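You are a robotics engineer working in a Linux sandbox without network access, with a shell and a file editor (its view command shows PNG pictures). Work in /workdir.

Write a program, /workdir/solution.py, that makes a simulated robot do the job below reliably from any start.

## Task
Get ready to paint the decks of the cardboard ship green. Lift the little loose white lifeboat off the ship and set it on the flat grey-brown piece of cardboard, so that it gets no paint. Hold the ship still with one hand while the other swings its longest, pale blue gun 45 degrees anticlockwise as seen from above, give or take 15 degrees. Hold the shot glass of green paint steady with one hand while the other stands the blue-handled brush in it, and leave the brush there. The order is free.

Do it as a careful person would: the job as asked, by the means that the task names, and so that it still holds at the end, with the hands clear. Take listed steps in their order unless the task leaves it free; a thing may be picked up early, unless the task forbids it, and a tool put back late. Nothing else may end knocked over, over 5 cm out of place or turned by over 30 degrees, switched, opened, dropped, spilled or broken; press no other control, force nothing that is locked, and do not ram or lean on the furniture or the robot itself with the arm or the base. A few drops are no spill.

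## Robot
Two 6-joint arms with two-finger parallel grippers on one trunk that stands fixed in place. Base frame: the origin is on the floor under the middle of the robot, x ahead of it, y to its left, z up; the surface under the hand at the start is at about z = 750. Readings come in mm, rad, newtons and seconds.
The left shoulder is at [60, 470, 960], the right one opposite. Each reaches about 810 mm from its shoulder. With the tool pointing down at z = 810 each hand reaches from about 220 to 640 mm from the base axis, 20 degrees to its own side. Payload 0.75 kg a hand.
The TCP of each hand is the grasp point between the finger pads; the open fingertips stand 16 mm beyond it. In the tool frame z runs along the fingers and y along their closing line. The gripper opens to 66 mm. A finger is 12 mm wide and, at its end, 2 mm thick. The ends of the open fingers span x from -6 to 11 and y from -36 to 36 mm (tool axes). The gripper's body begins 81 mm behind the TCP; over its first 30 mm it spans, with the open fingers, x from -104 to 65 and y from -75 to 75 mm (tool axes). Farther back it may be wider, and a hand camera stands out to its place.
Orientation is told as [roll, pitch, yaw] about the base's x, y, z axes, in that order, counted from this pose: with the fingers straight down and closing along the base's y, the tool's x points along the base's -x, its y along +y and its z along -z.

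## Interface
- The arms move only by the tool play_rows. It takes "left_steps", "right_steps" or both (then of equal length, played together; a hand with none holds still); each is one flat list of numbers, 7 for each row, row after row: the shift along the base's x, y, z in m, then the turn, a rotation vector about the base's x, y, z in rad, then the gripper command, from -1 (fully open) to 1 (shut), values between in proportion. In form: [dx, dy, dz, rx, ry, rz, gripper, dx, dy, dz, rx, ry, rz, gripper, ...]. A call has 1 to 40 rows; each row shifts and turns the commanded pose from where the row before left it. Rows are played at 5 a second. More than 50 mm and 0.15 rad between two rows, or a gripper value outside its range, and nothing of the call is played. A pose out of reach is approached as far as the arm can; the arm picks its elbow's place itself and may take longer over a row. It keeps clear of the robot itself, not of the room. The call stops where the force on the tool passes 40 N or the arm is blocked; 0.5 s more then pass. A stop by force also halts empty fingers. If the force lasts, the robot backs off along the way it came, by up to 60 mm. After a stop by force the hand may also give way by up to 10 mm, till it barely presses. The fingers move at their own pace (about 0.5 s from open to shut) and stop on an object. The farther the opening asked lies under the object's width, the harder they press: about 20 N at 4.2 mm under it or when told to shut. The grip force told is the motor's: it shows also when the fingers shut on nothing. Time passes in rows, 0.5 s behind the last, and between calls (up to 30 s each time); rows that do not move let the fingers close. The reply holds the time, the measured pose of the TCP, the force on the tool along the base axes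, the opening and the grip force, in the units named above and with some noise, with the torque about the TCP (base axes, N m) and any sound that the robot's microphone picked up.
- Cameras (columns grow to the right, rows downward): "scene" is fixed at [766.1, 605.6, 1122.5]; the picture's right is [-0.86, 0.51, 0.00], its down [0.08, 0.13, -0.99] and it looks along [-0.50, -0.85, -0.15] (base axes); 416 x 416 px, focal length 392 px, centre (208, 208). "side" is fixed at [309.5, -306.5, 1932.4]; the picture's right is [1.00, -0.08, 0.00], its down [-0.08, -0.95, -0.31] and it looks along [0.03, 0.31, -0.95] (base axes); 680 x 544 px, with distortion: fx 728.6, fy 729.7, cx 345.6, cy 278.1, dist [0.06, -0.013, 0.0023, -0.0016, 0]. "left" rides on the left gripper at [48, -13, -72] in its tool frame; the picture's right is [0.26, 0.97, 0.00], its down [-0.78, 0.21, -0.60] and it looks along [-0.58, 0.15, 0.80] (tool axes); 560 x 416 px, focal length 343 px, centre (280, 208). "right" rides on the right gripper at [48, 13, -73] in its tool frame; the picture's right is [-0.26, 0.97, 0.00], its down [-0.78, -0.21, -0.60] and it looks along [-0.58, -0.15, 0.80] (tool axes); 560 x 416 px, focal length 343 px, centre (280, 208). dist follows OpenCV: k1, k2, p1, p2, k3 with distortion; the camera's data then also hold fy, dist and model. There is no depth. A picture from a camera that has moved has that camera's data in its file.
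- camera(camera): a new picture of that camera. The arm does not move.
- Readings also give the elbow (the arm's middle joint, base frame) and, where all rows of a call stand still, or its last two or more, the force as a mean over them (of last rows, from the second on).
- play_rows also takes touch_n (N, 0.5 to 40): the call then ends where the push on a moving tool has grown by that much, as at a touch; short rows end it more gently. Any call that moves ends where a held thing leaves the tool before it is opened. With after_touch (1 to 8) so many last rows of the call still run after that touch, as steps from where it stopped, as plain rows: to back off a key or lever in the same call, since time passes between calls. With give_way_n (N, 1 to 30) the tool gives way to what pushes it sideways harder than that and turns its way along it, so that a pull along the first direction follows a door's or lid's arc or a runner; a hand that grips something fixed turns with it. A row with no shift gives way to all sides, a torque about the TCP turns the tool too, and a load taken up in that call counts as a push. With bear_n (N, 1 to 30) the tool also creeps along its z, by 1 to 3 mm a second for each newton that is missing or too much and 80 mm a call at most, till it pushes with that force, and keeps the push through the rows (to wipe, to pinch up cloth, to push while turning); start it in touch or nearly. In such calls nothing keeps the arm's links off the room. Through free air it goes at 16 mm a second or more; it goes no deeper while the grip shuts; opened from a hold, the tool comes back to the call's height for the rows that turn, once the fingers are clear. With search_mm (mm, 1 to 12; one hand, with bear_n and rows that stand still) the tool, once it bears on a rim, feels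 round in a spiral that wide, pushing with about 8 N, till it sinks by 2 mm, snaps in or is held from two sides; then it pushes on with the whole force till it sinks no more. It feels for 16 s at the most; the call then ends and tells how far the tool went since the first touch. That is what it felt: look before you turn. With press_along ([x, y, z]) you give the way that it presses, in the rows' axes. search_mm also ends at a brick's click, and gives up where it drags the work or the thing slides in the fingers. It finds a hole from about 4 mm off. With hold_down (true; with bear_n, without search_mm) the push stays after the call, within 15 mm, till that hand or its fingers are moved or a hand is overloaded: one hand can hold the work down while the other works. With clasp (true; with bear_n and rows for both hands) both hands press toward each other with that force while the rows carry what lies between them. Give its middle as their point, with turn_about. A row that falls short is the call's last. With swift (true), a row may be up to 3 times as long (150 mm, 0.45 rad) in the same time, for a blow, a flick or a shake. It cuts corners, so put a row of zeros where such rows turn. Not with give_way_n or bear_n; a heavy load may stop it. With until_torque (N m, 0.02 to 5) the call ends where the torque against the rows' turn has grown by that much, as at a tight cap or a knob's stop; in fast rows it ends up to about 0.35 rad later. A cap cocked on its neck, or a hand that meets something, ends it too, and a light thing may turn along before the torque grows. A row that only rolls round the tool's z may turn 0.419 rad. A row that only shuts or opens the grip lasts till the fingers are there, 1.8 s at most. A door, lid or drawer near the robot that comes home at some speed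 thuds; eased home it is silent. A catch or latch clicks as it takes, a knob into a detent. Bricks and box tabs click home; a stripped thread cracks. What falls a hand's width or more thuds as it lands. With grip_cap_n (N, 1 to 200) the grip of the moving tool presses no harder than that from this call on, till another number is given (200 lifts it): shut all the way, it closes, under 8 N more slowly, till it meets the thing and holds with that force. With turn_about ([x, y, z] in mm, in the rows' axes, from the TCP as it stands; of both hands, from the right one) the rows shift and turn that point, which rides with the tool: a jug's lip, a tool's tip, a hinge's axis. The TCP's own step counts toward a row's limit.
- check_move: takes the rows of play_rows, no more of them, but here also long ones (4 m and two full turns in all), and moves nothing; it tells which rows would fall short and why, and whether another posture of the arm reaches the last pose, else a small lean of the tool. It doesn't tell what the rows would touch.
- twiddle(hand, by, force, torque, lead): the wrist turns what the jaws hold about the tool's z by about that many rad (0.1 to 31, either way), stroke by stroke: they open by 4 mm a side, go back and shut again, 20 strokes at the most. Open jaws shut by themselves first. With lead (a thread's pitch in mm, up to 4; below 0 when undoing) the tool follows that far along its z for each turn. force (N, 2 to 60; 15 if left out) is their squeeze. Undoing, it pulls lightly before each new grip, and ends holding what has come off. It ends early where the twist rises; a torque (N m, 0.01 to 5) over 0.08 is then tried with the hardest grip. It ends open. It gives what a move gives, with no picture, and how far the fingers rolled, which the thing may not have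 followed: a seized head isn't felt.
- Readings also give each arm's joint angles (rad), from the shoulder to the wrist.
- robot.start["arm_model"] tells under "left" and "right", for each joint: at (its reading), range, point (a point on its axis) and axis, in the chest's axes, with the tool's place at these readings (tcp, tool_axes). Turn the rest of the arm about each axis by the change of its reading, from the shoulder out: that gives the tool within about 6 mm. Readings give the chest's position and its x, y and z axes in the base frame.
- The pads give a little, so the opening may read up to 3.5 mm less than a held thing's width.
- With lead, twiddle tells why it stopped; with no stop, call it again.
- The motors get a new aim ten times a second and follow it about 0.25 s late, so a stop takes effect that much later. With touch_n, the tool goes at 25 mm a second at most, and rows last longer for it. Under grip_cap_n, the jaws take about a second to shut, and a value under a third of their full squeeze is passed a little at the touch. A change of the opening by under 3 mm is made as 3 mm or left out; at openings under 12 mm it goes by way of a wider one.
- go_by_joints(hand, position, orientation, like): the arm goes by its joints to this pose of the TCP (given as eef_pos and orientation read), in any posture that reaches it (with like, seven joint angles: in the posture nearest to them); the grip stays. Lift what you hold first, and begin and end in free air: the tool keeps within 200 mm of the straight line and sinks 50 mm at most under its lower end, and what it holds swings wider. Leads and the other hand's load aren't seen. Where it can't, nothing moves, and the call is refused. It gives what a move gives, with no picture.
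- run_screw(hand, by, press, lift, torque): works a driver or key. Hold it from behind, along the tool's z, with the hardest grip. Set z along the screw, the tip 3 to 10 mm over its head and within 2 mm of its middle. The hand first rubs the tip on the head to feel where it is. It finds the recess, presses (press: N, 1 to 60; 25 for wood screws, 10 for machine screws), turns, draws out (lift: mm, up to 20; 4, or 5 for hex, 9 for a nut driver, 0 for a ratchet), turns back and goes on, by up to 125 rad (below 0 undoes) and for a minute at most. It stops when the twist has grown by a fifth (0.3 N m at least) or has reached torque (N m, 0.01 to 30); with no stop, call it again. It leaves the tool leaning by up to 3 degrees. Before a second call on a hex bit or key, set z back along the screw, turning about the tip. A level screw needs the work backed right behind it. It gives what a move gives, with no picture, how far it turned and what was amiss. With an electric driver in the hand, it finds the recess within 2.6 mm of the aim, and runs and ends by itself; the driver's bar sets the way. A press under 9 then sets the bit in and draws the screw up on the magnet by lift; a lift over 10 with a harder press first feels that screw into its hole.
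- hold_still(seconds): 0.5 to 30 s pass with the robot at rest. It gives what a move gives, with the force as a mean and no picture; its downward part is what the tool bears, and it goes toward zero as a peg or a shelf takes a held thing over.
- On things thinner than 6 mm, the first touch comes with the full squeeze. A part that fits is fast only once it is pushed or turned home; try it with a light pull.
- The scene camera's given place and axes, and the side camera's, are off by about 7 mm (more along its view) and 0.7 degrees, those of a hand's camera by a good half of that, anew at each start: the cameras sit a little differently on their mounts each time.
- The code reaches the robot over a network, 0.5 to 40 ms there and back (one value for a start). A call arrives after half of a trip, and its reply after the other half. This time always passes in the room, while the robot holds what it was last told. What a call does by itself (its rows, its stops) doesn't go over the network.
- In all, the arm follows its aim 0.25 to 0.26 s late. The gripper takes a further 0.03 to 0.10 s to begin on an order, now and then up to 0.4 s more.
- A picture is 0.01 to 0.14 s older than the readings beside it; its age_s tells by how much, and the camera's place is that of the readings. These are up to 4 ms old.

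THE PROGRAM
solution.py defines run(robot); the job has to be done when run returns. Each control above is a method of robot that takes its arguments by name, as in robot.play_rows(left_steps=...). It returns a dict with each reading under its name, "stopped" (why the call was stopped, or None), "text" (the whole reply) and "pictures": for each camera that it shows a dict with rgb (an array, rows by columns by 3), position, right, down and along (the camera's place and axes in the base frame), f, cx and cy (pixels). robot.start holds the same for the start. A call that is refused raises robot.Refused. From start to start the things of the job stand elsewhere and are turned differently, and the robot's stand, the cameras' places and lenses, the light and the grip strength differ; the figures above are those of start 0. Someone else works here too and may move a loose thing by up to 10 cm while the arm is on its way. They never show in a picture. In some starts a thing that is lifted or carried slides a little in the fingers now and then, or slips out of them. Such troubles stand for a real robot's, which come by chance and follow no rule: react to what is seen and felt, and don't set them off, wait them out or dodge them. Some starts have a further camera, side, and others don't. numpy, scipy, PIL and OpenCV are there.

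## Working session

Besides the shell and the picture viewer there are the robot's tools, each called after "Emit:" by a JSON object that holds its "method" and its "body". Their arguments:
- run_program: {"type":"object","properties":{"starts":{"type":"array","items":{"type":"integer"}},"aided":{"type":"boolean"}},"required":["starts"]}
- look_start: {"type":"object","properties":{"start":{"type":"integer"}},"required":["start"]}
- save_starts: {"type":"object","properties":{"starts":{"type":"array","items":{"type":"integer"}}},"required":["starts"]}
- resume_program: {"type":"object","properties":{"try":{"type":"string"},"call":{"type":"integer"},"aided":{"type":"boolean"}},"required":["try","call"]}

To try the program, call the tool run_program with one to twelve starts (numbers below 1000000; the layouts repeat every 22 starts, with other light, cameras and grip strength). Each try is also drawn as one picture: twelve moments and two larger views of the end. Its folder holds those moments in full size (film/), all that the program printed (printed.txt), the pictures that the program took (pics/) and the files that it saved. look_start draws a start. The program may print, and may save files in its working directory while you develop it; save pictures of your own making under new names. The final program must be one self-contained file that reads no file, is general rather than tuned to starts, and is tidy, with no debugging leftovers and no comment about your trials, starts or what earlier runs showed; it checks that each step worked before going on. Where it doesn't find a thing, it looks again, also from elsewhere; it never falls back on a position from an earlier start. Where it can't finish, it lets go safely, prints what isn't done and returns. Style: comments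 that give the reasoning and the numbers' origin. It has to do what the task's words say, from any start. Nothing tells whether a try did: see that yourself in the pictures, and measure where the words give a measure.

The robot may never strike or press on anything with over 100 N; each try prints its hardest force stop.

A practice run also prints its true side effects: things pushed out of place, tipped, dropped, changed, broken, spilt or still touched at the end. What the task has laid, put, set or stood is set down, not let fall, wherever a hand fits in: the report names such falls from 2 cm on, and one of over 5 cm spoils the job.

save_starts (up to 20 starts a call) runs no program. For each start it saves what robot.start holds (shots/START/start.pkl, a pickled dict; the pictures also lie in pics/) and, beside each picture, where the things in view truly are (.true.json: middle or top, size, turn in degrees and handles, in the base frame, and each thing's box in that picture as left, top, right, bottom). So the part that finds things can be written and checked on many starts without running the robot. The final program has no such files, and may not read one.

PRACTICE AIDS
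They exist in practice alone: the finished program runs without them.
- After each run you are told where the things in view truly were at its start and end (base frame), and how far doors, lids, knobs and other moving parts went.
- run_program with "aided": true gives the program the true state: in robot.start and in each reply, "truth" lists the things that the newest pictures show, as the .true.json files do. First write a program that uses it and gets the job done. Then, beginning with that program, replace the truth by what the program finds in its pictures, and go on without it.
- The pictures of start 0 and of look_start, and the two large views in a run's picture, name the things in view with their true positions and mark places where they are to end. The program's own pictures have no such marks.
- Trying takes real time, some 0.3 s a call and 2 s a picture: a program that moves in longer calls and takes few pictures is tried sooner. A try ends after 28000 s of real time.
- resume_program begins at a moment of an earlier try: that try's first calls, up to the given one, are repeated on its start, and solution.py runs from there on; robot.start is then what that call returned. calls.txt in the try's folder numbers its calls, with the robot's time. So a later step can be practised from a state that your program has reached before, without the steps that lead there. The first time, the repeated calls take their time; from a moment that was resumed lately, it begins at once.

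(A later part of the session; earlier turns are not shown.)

Emit:
{"method": "run_program", "body": {"starts": [1000,1001,1002,1003,1004,1005,1006,1007,1008,1009,1010]}}

```text
start 1000: the program ran to its end; ended at 340 s after 211 calls; force stops 0; side effects: none; picture: runs/025_start1000/film.png
truly, at the start (base frame, mm): lifeboat middle [570.0, -168.0, 806.0], turned -90.0 degrees; cardboard test panel middle [296.0, -85.0, 751.0], turned -31.0 degrees; cardboard ship middle [585.0, -16.0, 843.0], turned -96.0 degrees; gun turret middle [593.0, 71.0, 849.0], turned to 0.0 degrees (shut 0.0, open 70.0); shot glass of paint middle [436.0, 150.0, 775.0], turned -173.0 degrees; flat paint brush middle [459.0, -163.0, 754.0], turned 83.0 degrees; red flag middle [584.0, -38.0, 938.0], turned -96.0 degrees
truly, at the end (base frame, mm): lifeboat middle [293.0, -87.0, 757.0], turned -62.0 degrees; cardboard test panel middle [296.0, -85.0, 751.0], turned -31.0 degrees; cardboard ship middle [586.0, -15.0, 843.0], turned -95.0 degrees; gun turret middle [583.0, 68.0, 849.0], turned to 44.0 degrees (shut 0.0, open 70.0); shot glass of paint middle [438.0, 150.0, 775.0], turned -173.0 degrees; flat paint brush middle [385.0, 149.0, 868.0], turned 1.0 degrees; round paint brush middle [465.0, -546.0, 753.0], turned 88.0 degrees; red paint pot cap middle [560.0, -565.0, 798.0], turned -90.0 degrees; empty shot glass middle [540.0, -475.0, 775.0], turned -90.0 degrees; sponge middle [505.0, -375.0, 766.0]; red paint pot middle [560.0, -565.0, 775.0], turned -90.0 degrees
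truly, parts that move: gun turret turns from 0 (shut) to 70 (open) degrees: 0 at the start, -0.1 to 44 on the way, 44 at the end; lamp arm turns from 0 (shut) to 35 (open) degrees: 0 at the start, 0 to 0 on the way, 0 at the end
All steps are done and checked.

start 1001: the program ran to its end; ended at 334 s after 210 calls; force stops 0; side effects: none; picture: runs/025_start1001/film.png
truly, at the start (base frame, mm): lifeboat middle [520.0, -168.0, 806.0], turned -90.0 degrees; cardboard test panel middle [264.0, -170.0, 751.0], turned 32.0 degrees; cardboard ship middle [535.0, -16.0, 843.0], turned -96.0 degrees; gun turret middle [543.0, 71.0, 849.0], turned to 0.0 degrees (shut 0.0, open 70.0); shot glass of paint middle [370.0, 14.0, 775.0], turned -143.0 degrees; flat paint brush middle [410.0, -163.0, 754.0], turned 83.0 degrees; red flag middle [534.0, -38.0, 938.0], turned -96.0 degrees; sponge middle [455.0, -375.0, 766.0]
truly, at the end (base frame, mm): lifeboat middle [267.0, -168.0, 757.0], turned -66.0 degrees; cardboard test panel middle [264.0, -170.0, 751.0], turned 32.0 degrees; cardboard ship middle [536.0, -16.0, 843.0], turned -96.0 degrees; gun turret middle [534.0, 68.0, 849.0], turned to 43.9 degrees (shut 0.0, open 70.0); shot glass of paint middle [371.0, 13.0, 775.0], turned -143.0 degrees; flat paint brush middle [318.0, 12.0, 868.0], turned 0.0 degrees; round paint brush middle [415.0, -546.0, 753.0], turned 88.0 degrees; red paint pot cap middle [510.0, -565.0, 798.0], turned -90.0 degrees; empty shot glass middle [490.0, -475.0, 775.0], turned -90.0 degrees; sponge middle [455.0, -375.0, 766.0]; red paint pot middle [510.0, -565.0, 775.0], turned -90.0 degrees; rinse jar middle [590.0, -410.0, 792.0], turned -90.0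 degrees; lamp arm middle [634.0, 369.0, 1353.0], turned to 0.0 degrees (shut 0.0, open 35.0); grey paint pot cap middle [620.0, -550.0, 798.0], turned -90.0 degrees
truly, parts that move: gun turret turns from 0 (shut) to 70 (open) degrees: 0 at the start, -0.2 to 44.2 on the way, 43.9 at the end; lamp arm turns from 0 (shut) to 35 (open) degrees: 0 at the start, 0 to 0 on the way, 0 at the end
All steps are done and checked.

start 1002: the program ran to its end; ended at 329 s after 211 calls; force stops 0; side effects: none; picture: runs/025_start1002/film.png
truly, at the start (base frame, mm): lifeboat middle [570.0, -118.0, 806.0], turned -90.0 degrees; cardboard test panel middle [269.0, -11.0, 751.0], turned -137.0 degrees; cardboard ship middle [585.0, 34.0, 843.0], turned -96.0 degrees; gun turret middle [593.0, 121.0, 849.0], turned to 0.0 degrees (shut 0.0, open 70.0); shot glass of paint middle [447.0, 119.0, 775.0], turned -80.0 degrees; flat paint brush middle [397.0, -104.0, 754.0], turned 85.0 degrees; dryer switch middle [565.0, -716.0, 800.0], slid to -0.0 (shut 0.0, open 22.0); red paint pot cap middle [560.0, -515.0, 798.0], turned -90.0 degrees; round paint brush middle [465.0, -496.0, 753.0], turned 88.0 degrees; hair dryer middle [586.0, -673.0, 778.0], turned -90.0 degrees; red paint pot middle [560.0, -515.0, 775.0], turned -90.0 degrees; empty shot glass middle [540.0, -425.0, 775.0], turned -90.0 degrees
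truly, at the end (base frame, mm): lifeboat middle [267.0, -10.0, 757.0], turned -59.0 degrees; cardboard test panel middle [269.0, -11.0, 751.0], turned -137.0 degrees; cardboard ship middle [585.0, 34.0, 843.0], turned -96.0 degrees; gun turret middle [582.0, 118.0, 849.0], turned to 45.2 degrees (shut 0.0, open 70.0); shot glass of paint middle [450.0, 118.0, 775.0], turned -80.0 degrees; flat paint brush middle [396.0, 121.0, 867.0], turned -3.0 degrees; round paint brush middle [465.0, -496.0, 753.0], turned 88.0 degrees; red paint pot cap middle [560.0, -515.0, 798.0], turned -90.0 degrees; empty shot glass middle [540.0, -425.0, 775.0], turned -90.0 degrees; sponge middle [505.0, -325.0, 766.0]; red paint pot middle [560.0, -515.0, 775.0], turned -90.0 degrees
truly, parts that move: gun turret turns from 0 (shut) to 70 (open) degrees: 0 at the start, 0 to 45.3 on the way, 45.2 at the end; dryer switch slides from 0 (shut) to 22 (open) mm: -0 at the start, -0 to -0 on the way, -0 at the end; lamp arm turns from 0 (shut) to 35 (open) degrees: 0 at the start, 0 to 0 on the way, 0 at the end
All steps are done and checked.

start 1003: the program ran to its end; ended at 333 s after 215 calls; force stops 0; side effects: none; picture: runs/025_start1003/film.png
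truly, at the start (base frame, mm): lifeboat middle [520.0, -168.0, 806.0], turned -90.0 degrees; cardboard test panel middle [243.0, 45.0, 751.0], turned 110.0 degrees; cardboard ship middle [535.0, -16.0, 843.0], turned -96.0 degrees; gun turret middle [543.0, 71.0, 849.0], turned to 0.0 degrees (shut 0.0, open 70.0); shot glass of paint middle [362.0, 30.0, 775.0], turned -172.0 degrees; flat paint brush middle [388.0, -180.0, 754.0], turned 102.0 degrees; red flag middle [534.0, -38.0, 938.0], turned -96.0 degrees; dryer switch middle [515.0, -766.0, 800.0], slid to -0.0 (shut 0.0, open 22.0); red paint pot cap middle [510.0, -565.0, 798.0], turned -90.0 degrees; round paint brush middle [415.0, -546.0, 753.0], turned 88.0 degrees; hair dryer middle [536.0, -723.0, 778.0], turned -90.0 degrees; red paint pot middle [510.0, -565.0, 775.0], turned -90.0 degrees; empty shot glass middle [490.0, -475.0, 775.0], turned -90.0 degrees; grey paint pot cap middle [620.0, -550.0, 798.0], turned -90.0 degrees; glue gun trigger middle [521.0, -990.0, 764.0], slid to -0.0 (shut 0.0, open 11.0)
truly, at the end (base frame, mm): lifeboat middle [244.0, 44.0, 757.0], turned -53.0 degrees; cardboard test panel middle [242.0, 44.0, 751.0], turned 110.0 degrees; cardboard ship middle [537.0, -16.0, 843.0], turned -96.0 degrees; gun turret middle [535.0, 68.0, 849.0], turned to 43.3 degrees (shut 0.0, open 70.0); shot glass of paint middle [364.0, 30.0, 775.0], turned -171.0 degrees; flat paint brush middle [311.0, 30.0, 868.0], turned -3.0 degrees; round paint brush middle [415.0, -546.0, 753.0], turned 88.0 degrees; red paint pot cap middle [510.0, -565.0, 798.0], turned -90.0 degrees; empty shot glass middle [490.0, -475.0, 775.0], turned -90.0 degrees; sponge middle [455.0, -375.0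, 766.0]; red paint pot middle [510.0, -565.0, 775.0], turned -90.0 degrees; rinse jar middle [590.0, -410.0, 792.0], turned -90.0 degrees; grey paint pot cap middle [620.0, -550.0, 798.0], turned -90.0 degrees
truly, parts that move: gun turret turns from 0 (shut) to 70 (open) degrees: 0 at the start, 0 to 43.3 on the way, 43.3 at the end; dryer switch slides from 0 (shut) to 22 (open) mm: -0 at the start, -0 to -0 on the way, -0 at the end; glue gun trigger slides from 0 (shut) to 11 (open) mm: -0 at the start, -0 to -0 on the way, -0 at the end; lamp arm turns from 0 (shut) to 35 (open) degrees: 0 at the start, 0 to 0 on the way, 0 at the end
All steps are done and checked.

start 1004: the program ran to its end; ended at 345 s after 220 calls; force stops 0; side effects: none; picture: runs/025_start1004/film.png
truly, at the start (base frame, mm): lifeboat middle [520.0, -168.0, 806.0], turned -90.0 degrees; cardboard test panel middle [292.0, -221.0, 751.0], turned 12.0 degrees; cardboard ship middle [535.0, -16.0, 843.0], turned -96.0 degrees; gun turret middle [543.0, 71.0, 849.0], turned to 0.0 degrees (shut 0.0, open 70.0); shot glass of paint middle [401.0, 63.0, 775.0], turned -28.0 degrees; flat paint brush middle [409.0, -163.0, 754.0], turned 83.0 degrees; red flag middle [534.0, -38.0, 938.0], turned -96.0 degrees; dryer switch middle [515.0, -766.0, 800.0], slid to -0.0 (shut 0.0, open 22.0); red paint pot cap middle [510.0, -565.0, 798.0], turned -90.0 degrees; round paint brush middle [415.0, -546.0, 753.0], turned 88.0 degrees; hair dryer middle [536.0, -723.0, 778.0], turned -90.0 degrees; red paint pot middle [510.0, -565.0, 775.0], turned -90.0 degrees; empty shot glass middle [490.0, -475.0, 775.0], turned -90.0 degrees; grey paint pot cap middle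 [620.0, -550.0, 798.0], turned -90.0 degrees
truly, at the end (base frame, mm): lifeboat middle [292.0, -221.0, 757.0], turned -74.0 degrees; cardboard test panel middle [292.0, -221.0, 751.0], turned 12.0 degrees; cardboard ship middle [537.0, -14.0, 843.0], turned -96.0 degrees; gun turret middle [535.0, 70.0, 849.0], turned to 42.7 degrees (shut 0.0, open 70.0); shot glass of paint middle [404.0, 62.0, 775.0], turned -27.0 degrees; flat paint brush middle [351.0, 63.0, 867.0], turned -1.0 degrees; round paint brush middle [415.0, -546.0, 753.0], turned 88.0 degrees; red paint pot cap middle [510.0, -565.0, 798.0], turned -90.0 degrees; empty shot glass middle [490.0, -475.0, 775.0], turned -90.0 degrees; sponge middle [455.0, -375.0, 766.0]; red paint pot middle [510.0, -565.0, 775.0], turned -90.0 degrees; rinse jar middle [590.0, -410.0, 792.0], turned -90.0 degrees; lamp arm middle [634.0, 368.0, 1353.0], turned to 0.0 degrees (shut 0.0, open 35.0); grey paint pot cap middle [620.0, -550.0, 798.0], turned -90.0 degrees
truly, parts that move: gun turret turns from 0 (shut) to 70 (open) degrees: 0 at the start, -0.5 to 42.8 on the way, 42.7 at the end; dryer switch slides from 0 (shut) to 22 (open) mm: -0 at the start, -0 to -0 on the way, -0 at the end; lamp arm turns from 0 (shut) to 35 (open) degrees: 0 at the start, 0 to 0 on the way, 0 at the end
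All steps are done and checked.

start 1005: the program ran to its end; ended at 332 s after 214 calls; force stops 0; side effects: none; picture: runs/025_start1005/film.png
truly, at the start (base frame, mm): lifeboat middle [570.0, -118.0, 806.0], turned -90.0 degrees; cardboard test panel middle [273.0, -124.0, 751.0], turned -81.0 degrees; cardboard ship middle [585.0, 34.0, 843.0], turned -96.0 degrees; gun turret middle [593.0, 121.0, 849.0], turned to 0.0 degrees (shut 0.0, open 70.0); shot glass of paint middle [375.0, 48.0, 775.0], turned 33.0 degrees; flat paint brush middle [463.0, -129.0, 754.0], turned 91.0 degrees; red flag middle [584.0, 12.0, 938.0], turned -96.0 degrees; dryer switch middle [565.0, -716.0, 800.0], slid to -0.0 (shut 0.0, open 22.0); red paint pot cap middle [560.0, -515.0, 798.0], turned -90.0 degrees; round paint brush middle [465.0, -496.0, 753.0], turned 88.0 degrees; hair dryer middle [586.0, -673.0, 778.0], turned -90.0 degrees; red paint pot middle [560.0, -515.0, 775.0], turned -90.0 degrees; glue gun trigger middle [571.0, -940.0, 764.0], slid to -0.0 (shut 0.0, open 11.0)
truly, at the end (base frame, mm): lifeboat middle [268.0, -128.0, 757.0], turned -66.0 degrees; cardboard test panel middle [274.0, -123.0, 751.0], turned -81.0 degrees; cardboard ship middle [585.0, 34.0, 843.0], turned -96.0 degrees; gun turret middle [583.0, 117.0, 849.0], turned to 44.9 degrees (shut 0.0, open 70.0); shot glass of paint middle [378.0, 47.0, 775.0], turned 32.0 degrees; flat paint brush middle [325.0, 41.0, 867.0], turned 6.0 degrees; round paint brush middle [465.0, -496.0, 753.0], turned 88.0 degrees; red paint pot cap middle [560.0, -515.0, 798.0], turned -90.0 degrees; empty shot glass middle [540.0, -425.0, 775.0], turned -90.0 degrees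; sponge middle [505.0, -325.0, 766.0]; red paint pot middle [560.0, -515.0, 775.0], turned -90.0 degrees
truly, parts that move: gun turret turns from 0 (shut) to 70 (open) degrees: 0 at the start, -0.3 to 44.9 on the way, 44.9 at the end; dryer switch slides from 0 (shut) to 22 (open) mm: -0 at the start, -0 to -0 on the way, -0 at the end; glue gun trigger slides from 0 (shut) to 11 (open) mm: -0 at the start, -0 to -0 on the way, -0 at the end; lamp arm turns from 0 (shut) to 35 (open) degrees: 0 at the start, 0 to 0 on the way, 0 at the end
All steps are done and checked.

start 1006: the program ran to its end; ended at 338 s after 215 calls; force stops 0; side effects: none; picture: runs/025_start1006/film.png
truly, at the start (base frame, mm): lifeboat middle [520.0, -118.0, 806.0], turned -90.0 degrees; cardboard test panel middle [255.0, -182.0, 751.0], turned -40.0 degrees; cardboard ship middle [535.0, 34.0, 843.0], turned -96.0 degrees; gun turret middle [543.0, 121.0, 849.0], turned to 0.0 degrees (shut 0.0, open 70.0); shot glass of paint middle [402.0, 130.0, 775.0], turned -58.0 degrees; flat paint brush middle [383.0, -61.0, 754.0], turned 89.0 degrees; red flag middle [534.0, 12.0, 938.0], turned -96.0 degrees; sponge middle [455.0, -325.0, 766.0]
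truly, at the end (base frame, mm): lifeboat middle [253.0, -184.0, 757.0], turned -78.0 degrees; cardboard test panel middle [255.0, -182.0, 751.0], turned -40.0 degrees; cardboard ship middle [534.0, 33.0, 843.0], turned -96.0 degrees; gun turret middle [533.0, 117.0, 849.0], turned to 42.9 degrees (shut 0.0, open 70.0); shot glass of paint middle [404.0, 130.0, 775.0], turned -57.0 degrees; flat paint brush middle [352.0, 120.0, 868.0], turned 10.0 degrees; round paint brush middle [415.0, -496.0, 753.0], turned 88.0 degrees; red paint pot cap middle [510.0, -515.0, 798.0], turned -90.0 degrees; empty shot glass middle [490.0, -425.0, 775.0], turned -90.0 degrees; red paint pot middle [510.0, -515.0, 775.0], turned -90.0 degrees; sponge middle [455.0, -325.0, 766.0]; lamp arm middle [634.0, 418.0, 1353.0], turned to 0.0 degrees (shut 0.0, open 35.0); grey paint pot cap middle [620.0, -500.0, 798.0], turned -90.0 degrees; rinse jar middle [590.0, -360.0, 792.0], turned -90.0 degrees
truly, parts that move: gun turret turns from 0 (shut) to 70 (open) degrees: 0 at the start, -0.3 to 42.9 on the way, 42.9 at the end; lamp arm turns from 0 (shut) to 35 (open) degrees: 0 at the start, 0 to 0 on the way, 0 at the end
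All steps are done and checked.

start 1007: the program ran to its end; ended at 334 s after 211 calls; force stops 0; side effects: none; picture: runs/025_start1007/film.png
truly, at the start (base frame, mm): lifeboat middle [570.0, -118.0, 806.0], turned -90.0 degrees; cardboard test panel middle [258.0, 78.0, 751.0], turned 65.0 degrees; cardboard ship middle [585.0, 34.0, 843.0], turned -96.0 degrees; gun turret middle [593.0, 121.0, 849.0], turned to 0.0 degrees (shut 0.0, open 70.0); shot glass of paint middle [398.0, 113.0, 775.0], turned -75.0 degrees; flat paint brush middle [444.0, -147.0, 754.0], turned 76.0 degrees; red flag middle [584.0, 12.0, 938.0], turned -96.0 degrees; dryer switch middle [565.0, -716.0, 800.0], slid to -0.0 (shut 0.0, open 22.0); red paint pot cap middle [560.0, -515.0, 798.0], turned -90.0 degrees; round paint brush middle [465.0, -496.0, 753.0], turned 88.0 degrees; hair dryer middle [586.0, -673.0, 778.0], turned -90.0 degrees; red paint pot middle [560.0, -515.0, 775.0], turned -90.0 degrees; empty shot glass middle [540.0, -425.0, 775.0], turned -90.0 degrees; glue gun trigger middle [571.0, -940.0, 764.0], slid to -0.0 (shut 0.0, open 11.0)
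truly, at the end (base frame, mm): lifeboat middle [258.0, 80.0, 757.0], turned -54.0 degrees; cardboard test panel middle [258.0, 78.0, 751.0], turned 65.0 degrees; cardboard ship middle [584.0, 34.0, 843.0], turned -96.0 degrees; gun turret middle [582.0, 117.0, 849.0], turned to 46.6 degrees (shut 0.0, open 70.0); shot glass of paint middle [402.0, 113.0, 775.0], turned -75.0 degrees; flat paint brush middle [349.0, 108.0, 867.0], turned 4.0 degrees; round paint brush middle [465.0, -496.0, 753.0], turned 88.0 degrees; red paint pot cap middle [560.0, -515.0, 798.0], turned -90.0 degrees; empty shot glass middle [540.0, -425.0, 775.0], turned -90.0 degrees; sponge middle [505.0, -325.0, 766.0]; red paint pot middle [560.0, -515.0, 775.0], turned -90.0 degrees
truly, parts that move: gun turret turns from 0 (shut) to 70 (open) degrees: 0 at the start, -0.2 to 46.6 on the way, 46.6 at the end; dryer switch slides from 0 (shut) to 22 (open) mm: -0 at the start, -0 to -0 on the way, -0 at the end; glue gun trigger slides from 0 (shut) to 11 (open) mm: -0 at the start, -0 to -0 on the way, -0 at the end; lamp arm turns from 0 (shut) to 35 (open) degrees: 0 at the start, 0 to 0 on the way, 0 at the end
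All steps are done and checked.

start 1008: the program ran to its end; ended at 341 s after 213 calls; force stops 0; side effects: none; picture: runs/025_start1008/film.png
truly, at the start (base frame, mm): lifeboat middle [520.0, -168.0, 806.0], turned -90.0 degrees; cardboard test panel middle [279.0, -201.0, 751.0], turned 27.0 degrees; cardboard ship middle [535.0, -16.0, 843.0], turned -96.0 degrees; gun turret middle [543.0, 71.0, 849.0], turned to 0.0 degrees (shut 0.0, open 70.0); shot glass of paint middle [352.0, 37.0, 775.0], turned -4.0 degrees; flat paint brush middle [410.0, -163.0, 754.0], turned 83.0 degrees; red flag middle [534.0, -38.0, 938.0], turned -96.0 degrees; sponge middle [455.0, -375.0, 766.0]
truly, at the end (base frame, mm): lifeboat middle [280.0, -199.0, 757.0], turned -73.0 degrees; cardboard test panel middle [279.0, -201.0, 751.0], turned 27.0 degrees; cardboard ship middle [535.0, -15.0, 843.0], turned -95.0 degrees; gun turret middle [532.0, 69.0, 849.0], turned to 44.3 degrees (shut 0.0, open 70.0); shot glass of paint middle [357.0, 36.0, 775.0], turned -4.0 degrees; flat paint brush middle [303.0, 38.0, 867.0], turned -2.0 degrees; round paint brush middle [415.0, -546.0, 753.0], turned 88.0 degrees; red paint pot cap middle [510.0, -565.0, 798.0], turned -90.0 degrees; empty shot glass middle [490.0, -475.0, 775.0], turned -90.0 degrees; sponge middle [455.0, -375.0, 766.0]; red paint pot middle [510.0, -565.0, 775.0], turned -90.0 degrees; rinse jar middle [590.0, -410.0, 792.0], turned -90.0 degrees; grey paint pot cap middle [620.0, -550.0, 798.0], turned -90.0 degrees
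truly, parts that move: gun turret turns from 0 (shut) to 70 (open) degrees: 0 at the start, -0.4 to 44.3 on the way, 44.3 at the end; lamp arm turns from 0 (shut) to 35 (open) degrees: 0 at the start, 0 to 0 on the way, 0 at the end
All steps are done and checked.

start 1009: the program ran to its end; ended at 327 s after 210 calls; force stops 0; side effects: none; picture: runs/025_start1009/film.png
truly, at the start (base frame, mm): lifeboat middle [520.0, -118.0, 806.0], turned -90.0 degrees; cardboard test panel middle [228.0, 76.0, 751.0], turned -20.0 degrees; cardboard ship middle [535.0, 34.0, 843.0], turned -96.0 degrees; gun turret middle [543.0, 121.0, 849.0], turned to 0.0 degrees (shut 0.0, open 70.0); shot glass of paint middle [393.0, 155.0, 775.0], turned -23.0 degrees; flat paint brush middle [409.0, -113.0, 754.0], turned 83.0 degrees; red flag middle [534.0, 12.0, 938.0], turned -96.0 degrees; sponge middle [455.0, -325.0, 766.0]
truly, at the end (base frame, mm): lifeboat middle [226.0, 75.0, 757.0], turned -50.0 degrees; cardboard test panel middle [228.0, 76.0, 751.0], turned -20.0 degrees; cardboard ship middle [535.0, 35.0, 843.0], turned -96.0 degrees; gun turret middle [533.0, 118.0, 849.0], turned to 45.5 degrees (shut 0.0, open 70.0); shot glass of paint middle [395.0, 155.0, 775.0], turned -24.0 degrees; flat paint brush middle [342.0, 149.0, 867.0], turned 7.0 degrees; round paint brush middle [415.0, -496.0, 753.0], turned 88.0 degrees; red paint pot cap middle [510.0, -515.0, 798.0], turned -90.0 degrees; empty shot glass middle [490.0, -425.0, 775.0], turned -90.0 degrees; red paint pot middle [510.0, -515.0, 775.0], turned -90.0 degrees; sponge middle [455.0, -325.0, 766.0]; lamp arm middle [634.0, 418.0, 1353.0], turned to 0.0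 degrees (shut 0.0, open 35.0); grey paint pot cap middle [620.0, -500.0, 798.0], turned -90.0 degrees; rinse jar middle [590.0, -360.0, 792.0], turned -90.0 degrees
truly, parts that move: gun turret turns from 0 (shut) to 70 (open) degrees: 0 at the start, 0 to 45.8 on the way, 45.5 at the end; lamp arm turns from 0 (shut) to 35 (open) degrees: 0 at the start, 0 to 0 on the way, 0 at the end
All steps are done and checked.

start 1010: the program ran to its end; ended at 357 s after 221 calls; force stops 0; side effects: none; picture: runs/025_start1010/film.png
truly, at the start (base frame, mm): lifeboat middle [520.0, -168.0, 806.0], turned -90.0 degrees; cardboard test panel middle [282.0, 43.0, 751.0], turned -41.0 degrees; cardboard ship middle [535.0, -16.0, 843.0], turned -96.0 degrees; gun turret middle [543.0, 71.0, 849.0], turned to 0.0 degrees (shut 0.0, open 70.0); shot glass of paint middle [396.0, 84.0, 775.0], turned -161.0 degrees; flat paint brush middle [409.0, -163.0, 754.0], turned 83.0 degrees; dryer switch middle [515.0, -766.0, 800.0], slid to -0.0 (shut 0.0, open 22.0); round paint brush middle [415.0, -546.0, 753.0], turned 88.0 degrees; hair dryer middle [536.0, -723.0, 778.0], turned -90.0 degrees; empty shot glass middle [490.0, -475.0, 775.0], turned -90.0 degrees; grey paint pot cap middle [620.0, -550.0, 798.0], turned -90.0 degrees; grey paint pot middle [620.0, -550.0, 775.0], turned -90.0 degrees
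truly, at the end (base frame, mm): lifeboat middle [281.0, 41.0, 757.0], turned -56.0 degrees; cardboard test panel middle [285.0, 45.0, 751.0], turned -41.0 degrees; cardboard ship middle [535.0, -16.0, 843.0], turned -95.0 degrees; gun turret middle [533.0, 68.0, 849.0], turned to 43.1 degrees (shut 0.0, open 70.0); shot glass of paint middle [397.0, 84.0, 775.0], turned -161.0 degrees; flat paint brush middle [344.0, 87.0, 867.0], turned -4.0 degrees; round paint brush middle [415.0, -546.0, 753.0], turned 88.0 degrees; red paint pot cap middle [510.0, -565.0, 798.0], turned -90.0 degrees; empty shot glass middle [490.0, -475.0, 775.0], turned -90.0 degrees; sponge middle [455.0, -375.0, 766.0]; red paint pot middle [510.0, -565.0, 775.0], turned -90.0 degrees; rinse jar middle [590.0, -410.0, 792.0], turned -90.0 degrees; lamp arm middle [634.0, 368.0, 1353.0], turned to 0.0 degrees (shut 0.0, open 35.0); grey paint pot cap middle [620.0, -550.0, 798.0], turned -90.0 degrees
truly, parts that move: gun turret turns from 0 (shut) to 70 (open) degrees: 0 at the start, -0.3 to 43.1 on the way, 43.1 at the end; dryer switch slides from 0 (shut) to 22 (open) mm: -0 at the start, -0 to -0 on the way, -0 at the end; lamp arm turns from 0 (shut) to 35 (open) degrees: 0 at the start, 0 to 0 on the way, 0 at the end
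All steps are done and checked.
```

```bash
cd /workdir; ls runs/025_start1010 runs/025_start1010/film; ls runs/025_start1010/pics | tail -40 | tr '\n' ' '
```

```text
runs/025_start1010:
calls.txt
film
film.png
pics
printed.txt
solution.py

runs/025_start1010/film:
00_0s.png
01_25s.png
02_42s.png
03_65s.png
04_83s.png
05_112s.png
06_136s.png
07_174s.png
08_204s.png
09_255s.png
10_298s.png
11_357s.png
053_left.json 053_left.png 059_left.json 059_left.png 064_left.json 064_left.png 069_left.json 069_left.png 076_right.json 076_right.png 082_right.json 082_right.png 113_right.json 113_right.png 117_right.json 117_right.png 123_right.json 123_right.png 128_right.json 128_right.png 134_right.json 134_right.png 149_left.json 149_left.png 167_left.json 167_left.png 177_right.json 177_right.png 184_right.json 184_right.png 201_left.json 201_left.png 220_right.json 220_right.png 227_left.json 227_left.png 249_right.json 249_right.png 251_left.json 251_left.png 
```

Emit:
{"method": "run_program", "body": {"starts": [1011,1012,1013,1014,1015,1016,1017,1018,1019,1020,1021]}}

```text
start 1011: the program ran to its end; ended at 340 s after 218 calls; force stops 0; side effects: none; picture: runs/026_start1011/film.png
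truly, at the start (base frame, mm): lifeboat middle [570.0, -118.0, 806.0], turned -90.0 degrees; cardboard test panel middle [259.0, -48.0, 751.0], turned -15.0 degrees; cardboard ship middle [585.0, 34.0, 843.0], turned -96.0 degrees; gun turret middle [593.0, 121.0, 849.0], turned to 0.0 degrees (shut 0.0, open 70.0); shot glass of paint middle [336.0, 94.0, 775.0], turned 99.0 degrees; flat paint brush middle [338.0, -172.0, 754.0], turned 7.0 degrees; red flag middle [584.0, 12.0, 938.0], turned -96.0 degrees
truly, at the end (base frame, mm): lifeboat middle [254.0, -48.0, 757.0], turned -61.0 degrees; cardboard test panel middle [259.0, -48.0, 751.0], turned -15.0 degrees; cardboard ship middle [587.0, 38.0, 843.0], turned -96.0 degrees; gun turret middle [585.0, 122.0, 849.0], turned to 45.9 degrees (shut 0.0, open 70.0); shot glass of paint middle [338.0, 93.0, 775.0], turned 100.0 degrees; flat paint brush middle [286.0, 86.0, 868.0], turned 8.0 degrees; round paint brush middle [465.0, -496.0, 753.0], turned 88.0 degrees; red paint pot cap middle [560.0, -515.0, 798.0], turned -90.0 degrees; empty shot glass middle [540.0, -425.0, 775.0], turned -90.0 degrees; red paint pot middle [560.0, -515.0, 775.0], turned -90.0 degrees; sponge middle [505.0, -325.0, 766.0]
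truly, parts that move: gun turret turns from 0 (shut) to 70 (open) degrees: 0 at the start, -0.5 to 46.2 on the way, 45.9 at the end; lamp arm turns from 0 (shut) to 35 (open) degrees: 0 at the start, 0 to 0 on the way, 0 at the end; dryer switch slides from 0 (shut) to 22 (open) mm: -0 at the start, -0 to -0 on the way, -0 at the end
All steps are done and checked.

start 1012: the program ran to its end; ended at 896 s after 426 calls; force stops 0; side effects: lifeboat doesn't lie flat; picture: runs/026_start1012/film.png
truly, at the start (base frame, mm): lifeboat middle [570.0, -118.0, 806.0], turned -90.0 degrees; cardboard test panel middle [235.0, 43.0, 751.0], turned -88.0 degrees; cardboard ship middle [585.0, 34.0, 843.0], turned -96.0 degrees; gun turret middle [593.0, 121.0, 849.0], turned to 0.0 degrees (shut 0.0, open 70.0); shot glass of paint middle [416.0, 53.0, 775.0], turned -105.0 degrees; flat paint brush middle [459.0, -113.0, 754.0], turned 83.0 degrees; red flag middle [584.0, 12.0, 938.0], turned -96.0 degrees
truly, at the end (base frame, mm): lifeboat middle [235.0, 41.0, 759.0], turned -43.0 degrees; cardboard test panel middle [235.0, 43.0, 751.0], turned -88.0 degrees; cardboard ship middle [585.0, 34.0, 843.0], turned -96.0 degrees; gun turret middle [583.0, 117.0, 849.0], turned to 45.7 degrees (shut 0.0, open 70.0); shot glass of paint middle [417.0, 52.0, 775.0], turned -105.0 degrees; flat paint brush middle [365.0, 44.0, 867.0], turned 6.0 degrees; round paint brush middle [465.0, -496.0, 753.0], turned 88.0 degrees; red paint pot cap middle [560.0, -515.0, 798.0], turned -90.0 degrees; empty shot glass middle [540.0, -425.0, 775.0], turned -90.0 degrees; sponge middle [505.0, -325.0, 766.0]; red paint pot middle [560.0, -515.0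, 775.0], turned -90.0 degrees
truly, parts that move: gun turret turns from 0 (shut) to 70 (open) degrees: 0 at the start, 0 to 45.7 on the way, 45.7 at the end; lamp arm turns from 0 (shut) to 35 (open) degrees: 0 at the start, 0 to 0 on the way, 0 at the end
Trouble: the right arm was stopped: stopped in row 8 (right hand): the held thing left the tool; the commanded pose is now the measured one
Trouble: the lifeboat is not to be seen
Trouble: the lifeboat is not to be seen
Trouble: the lifeboat is not to be seen
Not done: the lifeboat is not on the cardboard.

start 1013: the program ran to its end; ended at 331 s after 211 calls; force stops 0; side effects: none; picture: runs/026_start1013/film.png
truly, at the start (base frame, mm): lifeboat middle [570.0, -168.0, 806.0], turned -90.0 degrees; cardboard test panel middle [295.0, -187.0, 751.0], turned -91.0 degrees; cardboard ship middle [585.0, -16.0, 843.0], turned -96.0 degrees; gun turret middle [593.0, 71.0, 849.0], turned to 0.0 degrees (shut 0.0, open 70.0); shot glass of paint middle [409.0, 24.0, 775.0], turned -75.0 degrees; flat paint brush middle [429.0, -181.0, 754.0], turned 87.0 degrees; red flag middle [584.0, -38.0, 938.0], turned -96.0 degrees; dryer switch middle [565.0, -766.0, 800.0], slid to -0.0 (shut 0.0, open 22.0); round paint brush middle [465.0, -546.0, 753.0], turned 88.0 degrees; red paint pot cap middle [560.0, -565.0, 798.0], turned -90.0 degrees; red paint pot middle [560.0, -565.0, 775.0], turned -90.0 degrees; hair dryer middle [586.0, -723.0, 778.0], turned -90.0 degrees
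truly, at the end (base frame, mm): lifeboat middle [293.0, -189.0, 757.0], turned -70.0 degrees; cardboard test panel middle [295.0, -187.0, 751.0], turned -91.0 degrees; cardboard ship middle [584.0, -16.0, 843.0], turned -97.0 degrees; gun turret middle [583.0, 68.0, 849.0], turned to 43.6 degrees (shut 0.0, open 70.0); shot glass of paint middle [413.0, 24.0, 775.0], turned -75.0 degrees; flat paint brush middle [358.0, 25.0, 868.0], turned -2.0 degrees; round paint brush middle [465.0, -546.0, 753.0], turned 88.0 degrees; red paint pot cap middle [560.0, -565.0, 798.0], turned -90.0 degrees; sponge middle [505.0, -375.0, 766.0]; empty shot glass middle [540.0, -475.0, 775.0], turned -90.0 degrees; red paint pot middle [560.0, -565.0, 775.0], turned -90.0 degrees
truly, parts that move: gun turret turns from 0 (shut) to 70 (open) degrees: 0 at the start, -1 to 44 on the way, 43.6 at the end; dryer switch slides from 0 (shut) to 22 (open) mm: -0 at the start, -0 to -0 on the way, -0 at the end; lamp arm turns from 0 (shut) to 35 (open) degrees: 0 at the start, 0 to 0 on the way, 0 at the end
All steps are done and checked.

start 1014: the program ran to its end; ended at 337 s after 211 calls; force stops 0; side effects: none; picture: runs/026_start1014/film.png
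truly, at the start (base frame, mm): lifeboat middle [570.0, -118.0, 806.0], turned -90.0 degrees; cardboard test panel middle [256.0, 12.0, 751.0], turned 101.0 degrees; cardboard ship middle [585.0, 34.0, 843.0], turned -96.0 degrees; gun turret middle [593.0, 121.0, 849.0], turned to 0.0 degrees (shut 0.0, open 70.0); shot glass of paint middle [391.0, 107.0, 775.0], turned 154.0 degrees; flat paint brush middle [327.0, -146.0, 754.0], turned 3.0 degrees; red flag middle [584.0, 12.0, 938.0], turned -96.0 degrees
truly, at the end (base frame, mm): lifeboat middle [252.0, 12.0, 757.0], turned -58.0 degrees; cardboard test panel middle [256.0, 12.0, 751.0], turned 101.0 degrees; cardboard ship middle [585.0, 34.0, 843.0], turned -95.0 degrees; gun turret middle [582.0, 117.0, 849.0], turned to 43.9 degrees (shut 0.0, open 70.0); shot glass of paint middle [392.0, 107.0, 775.0], turned 154.0 degrees; flat paint brush middle [339.0, 99.0, 868.0], turned 8.0 degrees; round paint brush middle [465.0, -496.0, 753.0], turned 88.0 degrees; red paint pot cap middle [560.0, -515.0, 798.0], turned -90.0 degrees; empty shot glass middle [540.0, -425.0, 775.0], turned -90.0 degrees; red paint pot middle [560.0, -515.0, 775.0], turned -90.0 degrees; sponge middle [505.0, -325.0, 766.0]
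truly, parts that move: gun turret turns from 0 (shut) to 70 (open) degrees: 0 at the start, 0 to 43.9 on the way, 43.9 at the end; lamp arm turns from 0 (shut) to 35 (open) degrees: 0 at the start, 0 to 0 on the way, 0 at the end
All steps are done and checked.

start 1015: the program ran to its end; ended at 344 s after 213 calls; force stops 0; side effects: none; picture: runs/026_start1015/film.png
truly, at the start (base frame, mm): lifeboat middle [570.0, -218.0, 806.0], turned -90.0 degrees; cardboard test panel middle [239.0, -58.0, 751.0], turned -139.0 degrees; cardboard ship middle [585.0, -66.0, 843.0], turned -96.0 degrees; gun turret middle [593.0, 21.0, 849.0], turned to 0.0 degrees (shut 0.0, open 70.0); shot glass of paint middle [425.0, 103.0, 775.0], turned 3.0 degrees; flat paint brush middle [408.0, -244.0, 754.0], turned 73.0 degrees; dryer switch middle [565.0, -816.0, 800.0], slid to -0.0 (shut 0.0, open 22.0); round paint brush middle [465.0, -596.0, 753.0], turned 88.0 degrees; red paint pot cap middle [560.0, -615.0, 798.0], turned -90.0 degrees; red paint pot middle [560.0, -615.0, 775.0], turned -90.0 degrees; hair dryer middle [586.0, -773.0, 778.0], turned -90.0 degrees; empty shot glass middle [540.0, -525.0, 775.0], turned -90.0 degrees
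truly, at the end (base frame, mm): lifeboat middle [240.0, -56.0, 757.0], turned -50.0 degrees; cardboard test panel middle [240.0, -57.0, 751.0], turned -139.0 degrees; cardboard ship middle [585.0, -65.0, 843.0], turned -95.0 degrees; gun turret middle [583.0, 19.0, 849.0], turned to 42.3 degrees (shut 0.0, open 70.0); shot glass of paint middle [428.0, 103.0, 775.0], turned 4.0 degrees; flat paint brush middle [374.0, 97.0, 867.0], turned 5.0 degrees; sponge middle [505.0, -425.0, 766.0]; round paint brush middle [465.0, -596.0, 753.0], turned 88.0 degrees; empty shot glass middle [540.0, -525.0, 775.0], turned -90.0 degrees; red paint pot cap middle [560.0, -615.0, 798.0], turned -90.0 degrees; red paint pot middle [560.0, -615.0, 775.0], turned -90.0 degrees
truly, parts that move: gun turret turns from 0 (shut) to 70 (open) degrees: 0 at the start, -0.5 to 42.3 on the way, 42.3 at the end; dryer switch slides from 0 (shut) to 22 (open) mm: -0 at the start, -0 to -0 on the way, -0 at the end; lamp arm turns from 0 (shut) to 35 (open) degrees: 0 at the start, 0 to 0 on the way, 0 at the end
All steps are done and checked.

start 1016: the program ran to its end; ended at 343 s after 221 calls; force stops 0; side effects: none; picture: runs/026_start1016/film.png
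truly, at the start (base frame, mm): lifeboat middle [520.0, -118.0, 806.0], turned -90.0 degrees; cardboard test panel middle [243.0, 2.0, 751.0], turned -168.0 degrees; cardboard ship middle [535.0, 34.0, 843.0], turned -96.0 degrees; gun turret middle [543.0, 121.0, 849.0], turned to 0.0 degrees (shut 0.0, open 70.0); shot glass of paint middle [383.0, 68.0, 775.0], turned -61.0 degrees; flat paint brush middle [387.0, -131.0, 754.0], turned -81.0 degrees; red flag middle [534.0, 12.0, 938.0], turned -96.0 degrees; sponge middle [455.0, -325.0, 766.0]
truly, at the end (base frame, mm): lifeboat middle [245.0, 7.0, 757.0], turned -62.0 degrees; cardboard test panel middle [243.0, 2.0, 751.0], turned -168.0 degrees; cardboard ship middle [537.0, 35.0, 843.0], turned -95.0 degrees; gun turret middle [534.0, 118.0, 849.0], turned to 45.8 degrees (shut 0.0, open 70.0); shot glass of paint middle [385.0, 68.0, 775.0], turned -61.0 degrees; flat paint brush middle [330.0, 70.0, 868.0], turned -3.0 degrees; round paint brush middle [415.0, -496.0, 753.0], turned 88.0 degrees; red paint pot cap middle [510.0, -515.0, 798.0], turned -90.0 degrees; empty shot glass middle [490.0, -425.0, 775.0], turned -90.0 degrees; red paint pot middle [510.0, -515.0, 775.0], turned -90.0 degrees; sponge middle [455.0, -325.0, 766.0]; lamp arm middle [634.0, 418.0, 1353.0], turned to 0.0 degrees (shut 0.0, open 35.0); grey paint pot cap middle [620.0, -500.0, 798.0], turned -90.0 degrees; rinse jar middle [590.0, -360.0, 792.0], turned -90.0 degrees
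truly, parts that move: gun turret turns from 0 (shut) to 70 (open) degrees: 0 at the start, 0 to 45.8 on the way, 45.8 at the end; lamp arm turns from 0 (shut) to 35 (open) degrees: 0 at the start, 0 to 0 on the way, 0 at the end
All steps are done and checked.

start 1017: the program ran to its end; ended at 328 s after 209 calls; force stops 0; side effects: none; picture: runs/026_start1017/film.png
truly, at the start (base frame, mm): lifeboat middle [520.0, -118.0, 806.0], turned -90.0 degrees; cardboard test panel middle [270.0, -147.0, 751.0], turned -169.0 degrees; cardboard ship middle [535.0, 34.0, 843.0], turned -96.0 degrees; gun turret middle [543.0, 121.0, 849.0], turned to 0.0 degrees (shut 0.0, open 70.0); shot glass of paint middle [336.0, 113.0, 775.0], turned -11.0 degrees; flat paint brush middle [409.0, -113.0, 754.0], turned 83.0 degrees; red flag middle [534.0, 12.0, 938.0], turned -96.0 degrees; dryer switch middle [515.0, -716.0, 800.0], slid to -0.0 (shut 0.0, open 22.0); red paint pot cap middle [510.0, -515.0, 798.0], turned -90.0 degrees; hair dryer middle [536.0, -673.0, 778.0], turned -90.0 degrees; round paint brush middle [415.0, -496.0, 753.0], turned 88.0 degrees; red paint pot middle [510.0, -515.0, 775.0], turned -90.0 degrees; glue gun trigger middle [521.0, -940.0, 764.0], slid to -0.0 (shut 0.0, open 11.0); glue gun switch middle [560.0, -938.0, 781.0], slid to 0.0 (shut 0.0, open 12.0); empty shot glass middle [490.0, -425.0, 775.0], turned -90.0 degrees; hot glue gun middle [517.0, -920.0, 764.0], turned -90.0 degrees
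truly, at the end (base frame, mm): lifeboat middle [273.0, -146.0, 757.0], turned -69.0 degrees; cardboard test panel middle [270.0, -147.0, 751.0], turned -169.0 degrees; cardboard ship middle [535.0, 34.0, 843.0], turned -95.0 degrees; gun turret middle [533.0, 118.0, 849.0], turned to 42.3 degrees (shut 0.0, open 70.0); shot glass of paint middle [338.0, 112.0, 775.0], turned -11.0 degrees; flat paint brush middle [287.0, 102.0, 867.0], turned 10.0 degrees; round paint brush middle [415.0, -496.0, 753.0], turned 88.0 degrees; red paint pot cap middle [510.0, -515.0, 798.0], turned -90.0 degrees; empty shot glass middle [490.0, -425.0, 775.0], turned -90.0 degrees; red paint pot middle [510.0, -515.0, 775.0], turned -90.0 degrees; sponge middle [455.0, -325.0, 766.0]; lamp arm middle [634.0, 418.0, 1353.0], turned to 0.0 degrees (shut 0.0, open 35.0); dryer switch middle [515.0, -716.0, 800.0], slid to -0.0 (shut 0.0, open 22.0); grey paint pot cap middle [620.0, -500.0, 798.0], turned -90.0 degrees; rinse jar middle [590.0, -360.0, 792.0], turned -90.0 degrees
truly, parts that move: gun turret turns from 0 (shut) to 70 (open) degrees: 0 at the start, 0 to 42.3 on the way, 42.3 at the end; dryer switch slides from 0 (shut) to 22 (open) mm: -0 at the start, -0 to -0 on the way, -0 at the end; glue gun trigger slides from 0 (shut) to 11 (open) mm: -0 at the start, -0 to -0 on the way, -0 at the end; glue gun switch slides from 0 (shut) to 12 (open) mm: 0 at the start, 0 to 0 on the way, 0 at the end; lamp arm turns from 0 (shut) to 35 (open) degrees: 0 at the start, 0 to 0 on the way, 0 at the end
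All steps are done and checked.

start 1018: the program ran to its end; ended at 335 s after 209 calls; force stops 0; side effects: none; picture: runs/026_start1018/film.png
truly, at the start (base frame, mm): lifeboat middle [520.0, -168.0, 806.0], turned -90.0 degrees; cardboard test panel middle [233.0, -1.0, 751.0], turned -168.0 degrees; cardboard ship middle [535.0, -16.0, 843.0], turned -96.0 degrees; gun turret middle [543.0, 71.0, 849.0], turned to 0.0 degrees (shut 0.0, open 70.0); shot glass of paint middle [357.0, 138.0, 775.0], turned -162.0 degrees; flat paint brush middle [410.0, -163.0, 754.0], turned 83.0 degrees; red flag middle [534.0, -38.0, 938.0], turned -96.0 degrees; sponge middle [455.0, -375.0, 766.0]
truly, at the end (base frame, mm): lifeboat middle [234.0, -1.0, 757.0], turned -51.0 degrees; cardboard test panel middle [233.0, -1.0, 751.0], turned -168.0 degrees; cardboard ship middle [535.0, -16.0, 843.0], turned -96.0 degrees; gun turret middle [533.0, 68.0, 849.0], turned to 44.4 degrees (shut 0.0, open 70.0); shot glass of paint middle [358.0, 138.0, 775.0], turned -163.0 degrees; flat paint brush middle [307.0, 128.0, 867.0], turned 12.0 degrees; round paint brush middle [415.0, -546.0, 753.0], turned 88.0 degrees; red paint pot cap middle [510.0, -565.0, 798.0], turned -90.0 degrees; empty shot glass middle [490.0, -475.0, 775.0], turned -90.0 degrees; sponge middle [455.0, -375.0, 766.0]; red paint pot middle [510.0, -565.0, 775.0], turned -90.0 degrees; rinse jar middle [590.0, -410.0, 792.0], turned -90.0 degrees; lamp arm middle [634.0, 369.0, 1353.0], turned to 0.0 degrees (shut 0.0, open 35.0); grey paint pot cap middle [620.0, -550.0, 798.0], turned -90.0 degrees
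truly, parts that move: gun turret turns from 0 (shut) to 70 (open) degrees: 0 at the start, 0 to 44.4 on the way, 44.4 at the end; lamp arm turns from 0 (shut) to 35 (open) degrees: 0 at the start, 0 to 0 on the way, 0 at the end
All steps are done and checked.

start 1019: the program ran to its end; ended at 340 s after 214 calls; force stops 0; side effects: none; picture: runs/026_start1019/film.png
truly, at the start (base frame, mm): lifeboat middle [520.0, -168.0, 806.0], turned -90.0 degrees; cardboard test panel middle [229.0, -161.0, 751.0], turned 0.0 degrees; cardboard ship middle [535.0, -16.0, 843.0], turned -96.0 degrees; gun turret middle [543.0, 71.0, 849.0], turned to 0.0 degrees (shut 0.0, open 70.0); shot glass of paint middle [330.0, -27.0, 775.0], turned 86.0 degrees; flat paint brush middle [342.0, -274.0, 754.0], turned -3.0 degrees; red flag middle [534.0, -38.0, 938.0], turned -96.0 degrees; sponge middle [455.0, -375.0, 766.0]
truly, at the end (base frame, mm): lifeboat middle [234.0, -157.0, 757.0], turned -61.0 degrees; cardboard test panel middle [229.0, -161.0, 751.0], turned 0.0 degrees; cardboard ship middle [536.0, -15.0, 843.0], turned -95.0 degrees; gun turret middle [534.0, 68.0, 849.0], turned to 43.4 degrees (shut 0.0, open 70.0); shot glass of paint middle [332.0, -28.0, 775.0], turned 87.0 degrees; flat paint brush middle [278.0, -30.0, 868.0], turned 1.0 degrees; round paint brush middle [415.0, -546.0, 753.0], turned 88.0 degrees; red paint pot cap middle [510.0, -565.0, 798.0], turned -90.0 degrees; empty shot glass middle [490.0, -475.0, 775.0], turned -90.0 degrees; sponge middle [455.0, -375.0, 766.0]; red paint pot middle [510.0, -565.0, 775.0], turned -90.0 degrees; rinse jar middle [590.0, -410.0, 792.0], turned -90.0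 degrees; grey paint pot cap middle [620.0, -550.0, 798.0], turned -90.0 degrees; lamp arm middle [634.0, 369.0, 1353.0], turned to 0.0 degrees (shut 0.0, open 35.0)
truly, parts that move: gun turret turns from 0 (shut) to 70 (open) degrees: 0 at the start, 0 to 43.6 on the way, 43.4 at the end; lamp arm turns from 0 (shut) to 35 (open) degrees: 0 at the start, 0 to 0 on the way, 0 at the end
All steps are done and checked.

start 1020: the program ran to its end; ended at 333 s after 211 calls; force stops 0; side effects: none; picture: runs/026_start1020/film.png
truly, at the start (base frame, mm): lifeboat middle [570.0, -168.0, 806.0], turned -90.0 degrees; cardboard test panel middle [280.0, -97.0, 751.0], turned -38.0 degrees; cardboard ship middle [585.0, -16.0, 843.0], turned -96.0 degrees; gun turret middle [593.0, 71.0, 849.0], turned to 0.0 degrees (shut 0.0, open 70.0); shot glass of paint middle [402.0, 108.0, 775.0], turned 14.0 degrees; flat paint brush middle [425.0, -131.0, 754.0], turned -95.0 degrees; red flag middle [584.0, -38.0, 938.0], turned -96.0 degrees
truly, at the end (base frame, mm): lifeboat middle [279.0, -97.0, 757.0], turned -60.0 degrees; cardboard test panel middle [280.0, -97.0, 751.0], turned -38.0 degrees; cardboard ship middle [586.0, -16.0, 843.0], turned -96.0 degrees; gun turret middle [585.0, 68.0, 849.0], turned to 41.0 degrees (shut 0.0, open 70.0); shot glass of paint middle [404.0, 108.0, 775.0], turned 15.0 degrees; flat paint brush middle [353.0, 98.0, 867.0], turned 11.0 degrees; round paint brush middle [465.0, -546.0, 753.0], turned 88.0 degrees; sponge middle [505.0, -375.0, 766.0]; red paint pot cap middle [560.0, -565.0, 798.0], turned -90.0 degrees; empty shot glass middle [540.0, -475.0, 775.0], turned -90.0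 degrees; red paint pot middle [560.0, -565.0, 775.0], turned -90.0 degrees
truly, parts that move: gun turret turns from 0 (shut) to 70 (open) degrees: 0 at the start, 0 to 41.1 on the way, 41 at the end; lamp arm turns from 0 (shut) to 35 (open) degrees: 0 at the start, 0 to 0 on the way, 0 at the end
All steps are done and checked.

start 1021: the program ran to its end; ended at 328 s after 212 calls; force stops 0; side effects: none; picture: runs/026_start1021/film.png
truly, at the start (base frame, mm): lifeboat middle [570.0, -118.0, 806.0], turned -90.0 degrees; cardboard test panel middle [228.0, 25.0, 751.0], turned 53.0 degrees; cardboard ship middle [585.0, 34.0, 843.0], turned -96.0 degrees; gun turret middle [593.0, 121.0, 849.0], turned to 0.0 degrees (shut 0.0, open 70.0); shot glass of paint middle [369.0, 161.0, 775.0], turned 179.0 degrees; flat paint brush middle [408.0, -10.0, 754.0], turned 80.0 degrees; red flag middle [584.0, 12.0, 938.0], turned -96.0 degrees; sponge middle [505.0, -325.0, 766.0]
truly, at the end (base frame, mm): lifeboat middle [227.0, 27.0, 757.0], turned -54.0 degrees; cardboard test panel middle [229.0, 26.0, 751.0], turned 53.0 degrees; cardboard ship middle [584.0, 34.0, 843.0], turned -96.0 degrees; gun turret middle [582.0, 118.0, 849.0], turned to 44.1 degrees (shut 0.0, open 70.0); shot glass of paint middle [371.0, 160.0, 775.0], turned 179.0 degrees; flat paint brush middle [319.0, 152.0, 868.0], turned 8.0 degrees; round paint brush middle [465.0, -496.0, 753.0], turned 88.0 degrees; red paint pot cap middle [560.0, -515.0, 798.0], turned -90.0 degrees; empty shot glass middle [540.0, -425.0, 775.0], turned -90.0 degrees; sponge middle [505.0, -325.0, 766.0]; red paint pot middle [560.0, -515.0, 775.0], turned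 -90.0 degrees
truly, parts that move: gun turret turns from 0 (shut) to 70 (open) degrees: 0 at the start, -0.2 to 44.1 on the way, 44.1 at the end; lamp arm turns from 0 (shut) to 35 (open) degrees: 0 at the start, 0 to 0 on the way, 0 at the end; dryer switch slides from 0 (shut) to 22 (open) mm: -0 at the start, -0 to -0 on the way, -0 at the end
All steps are done and checked.
```

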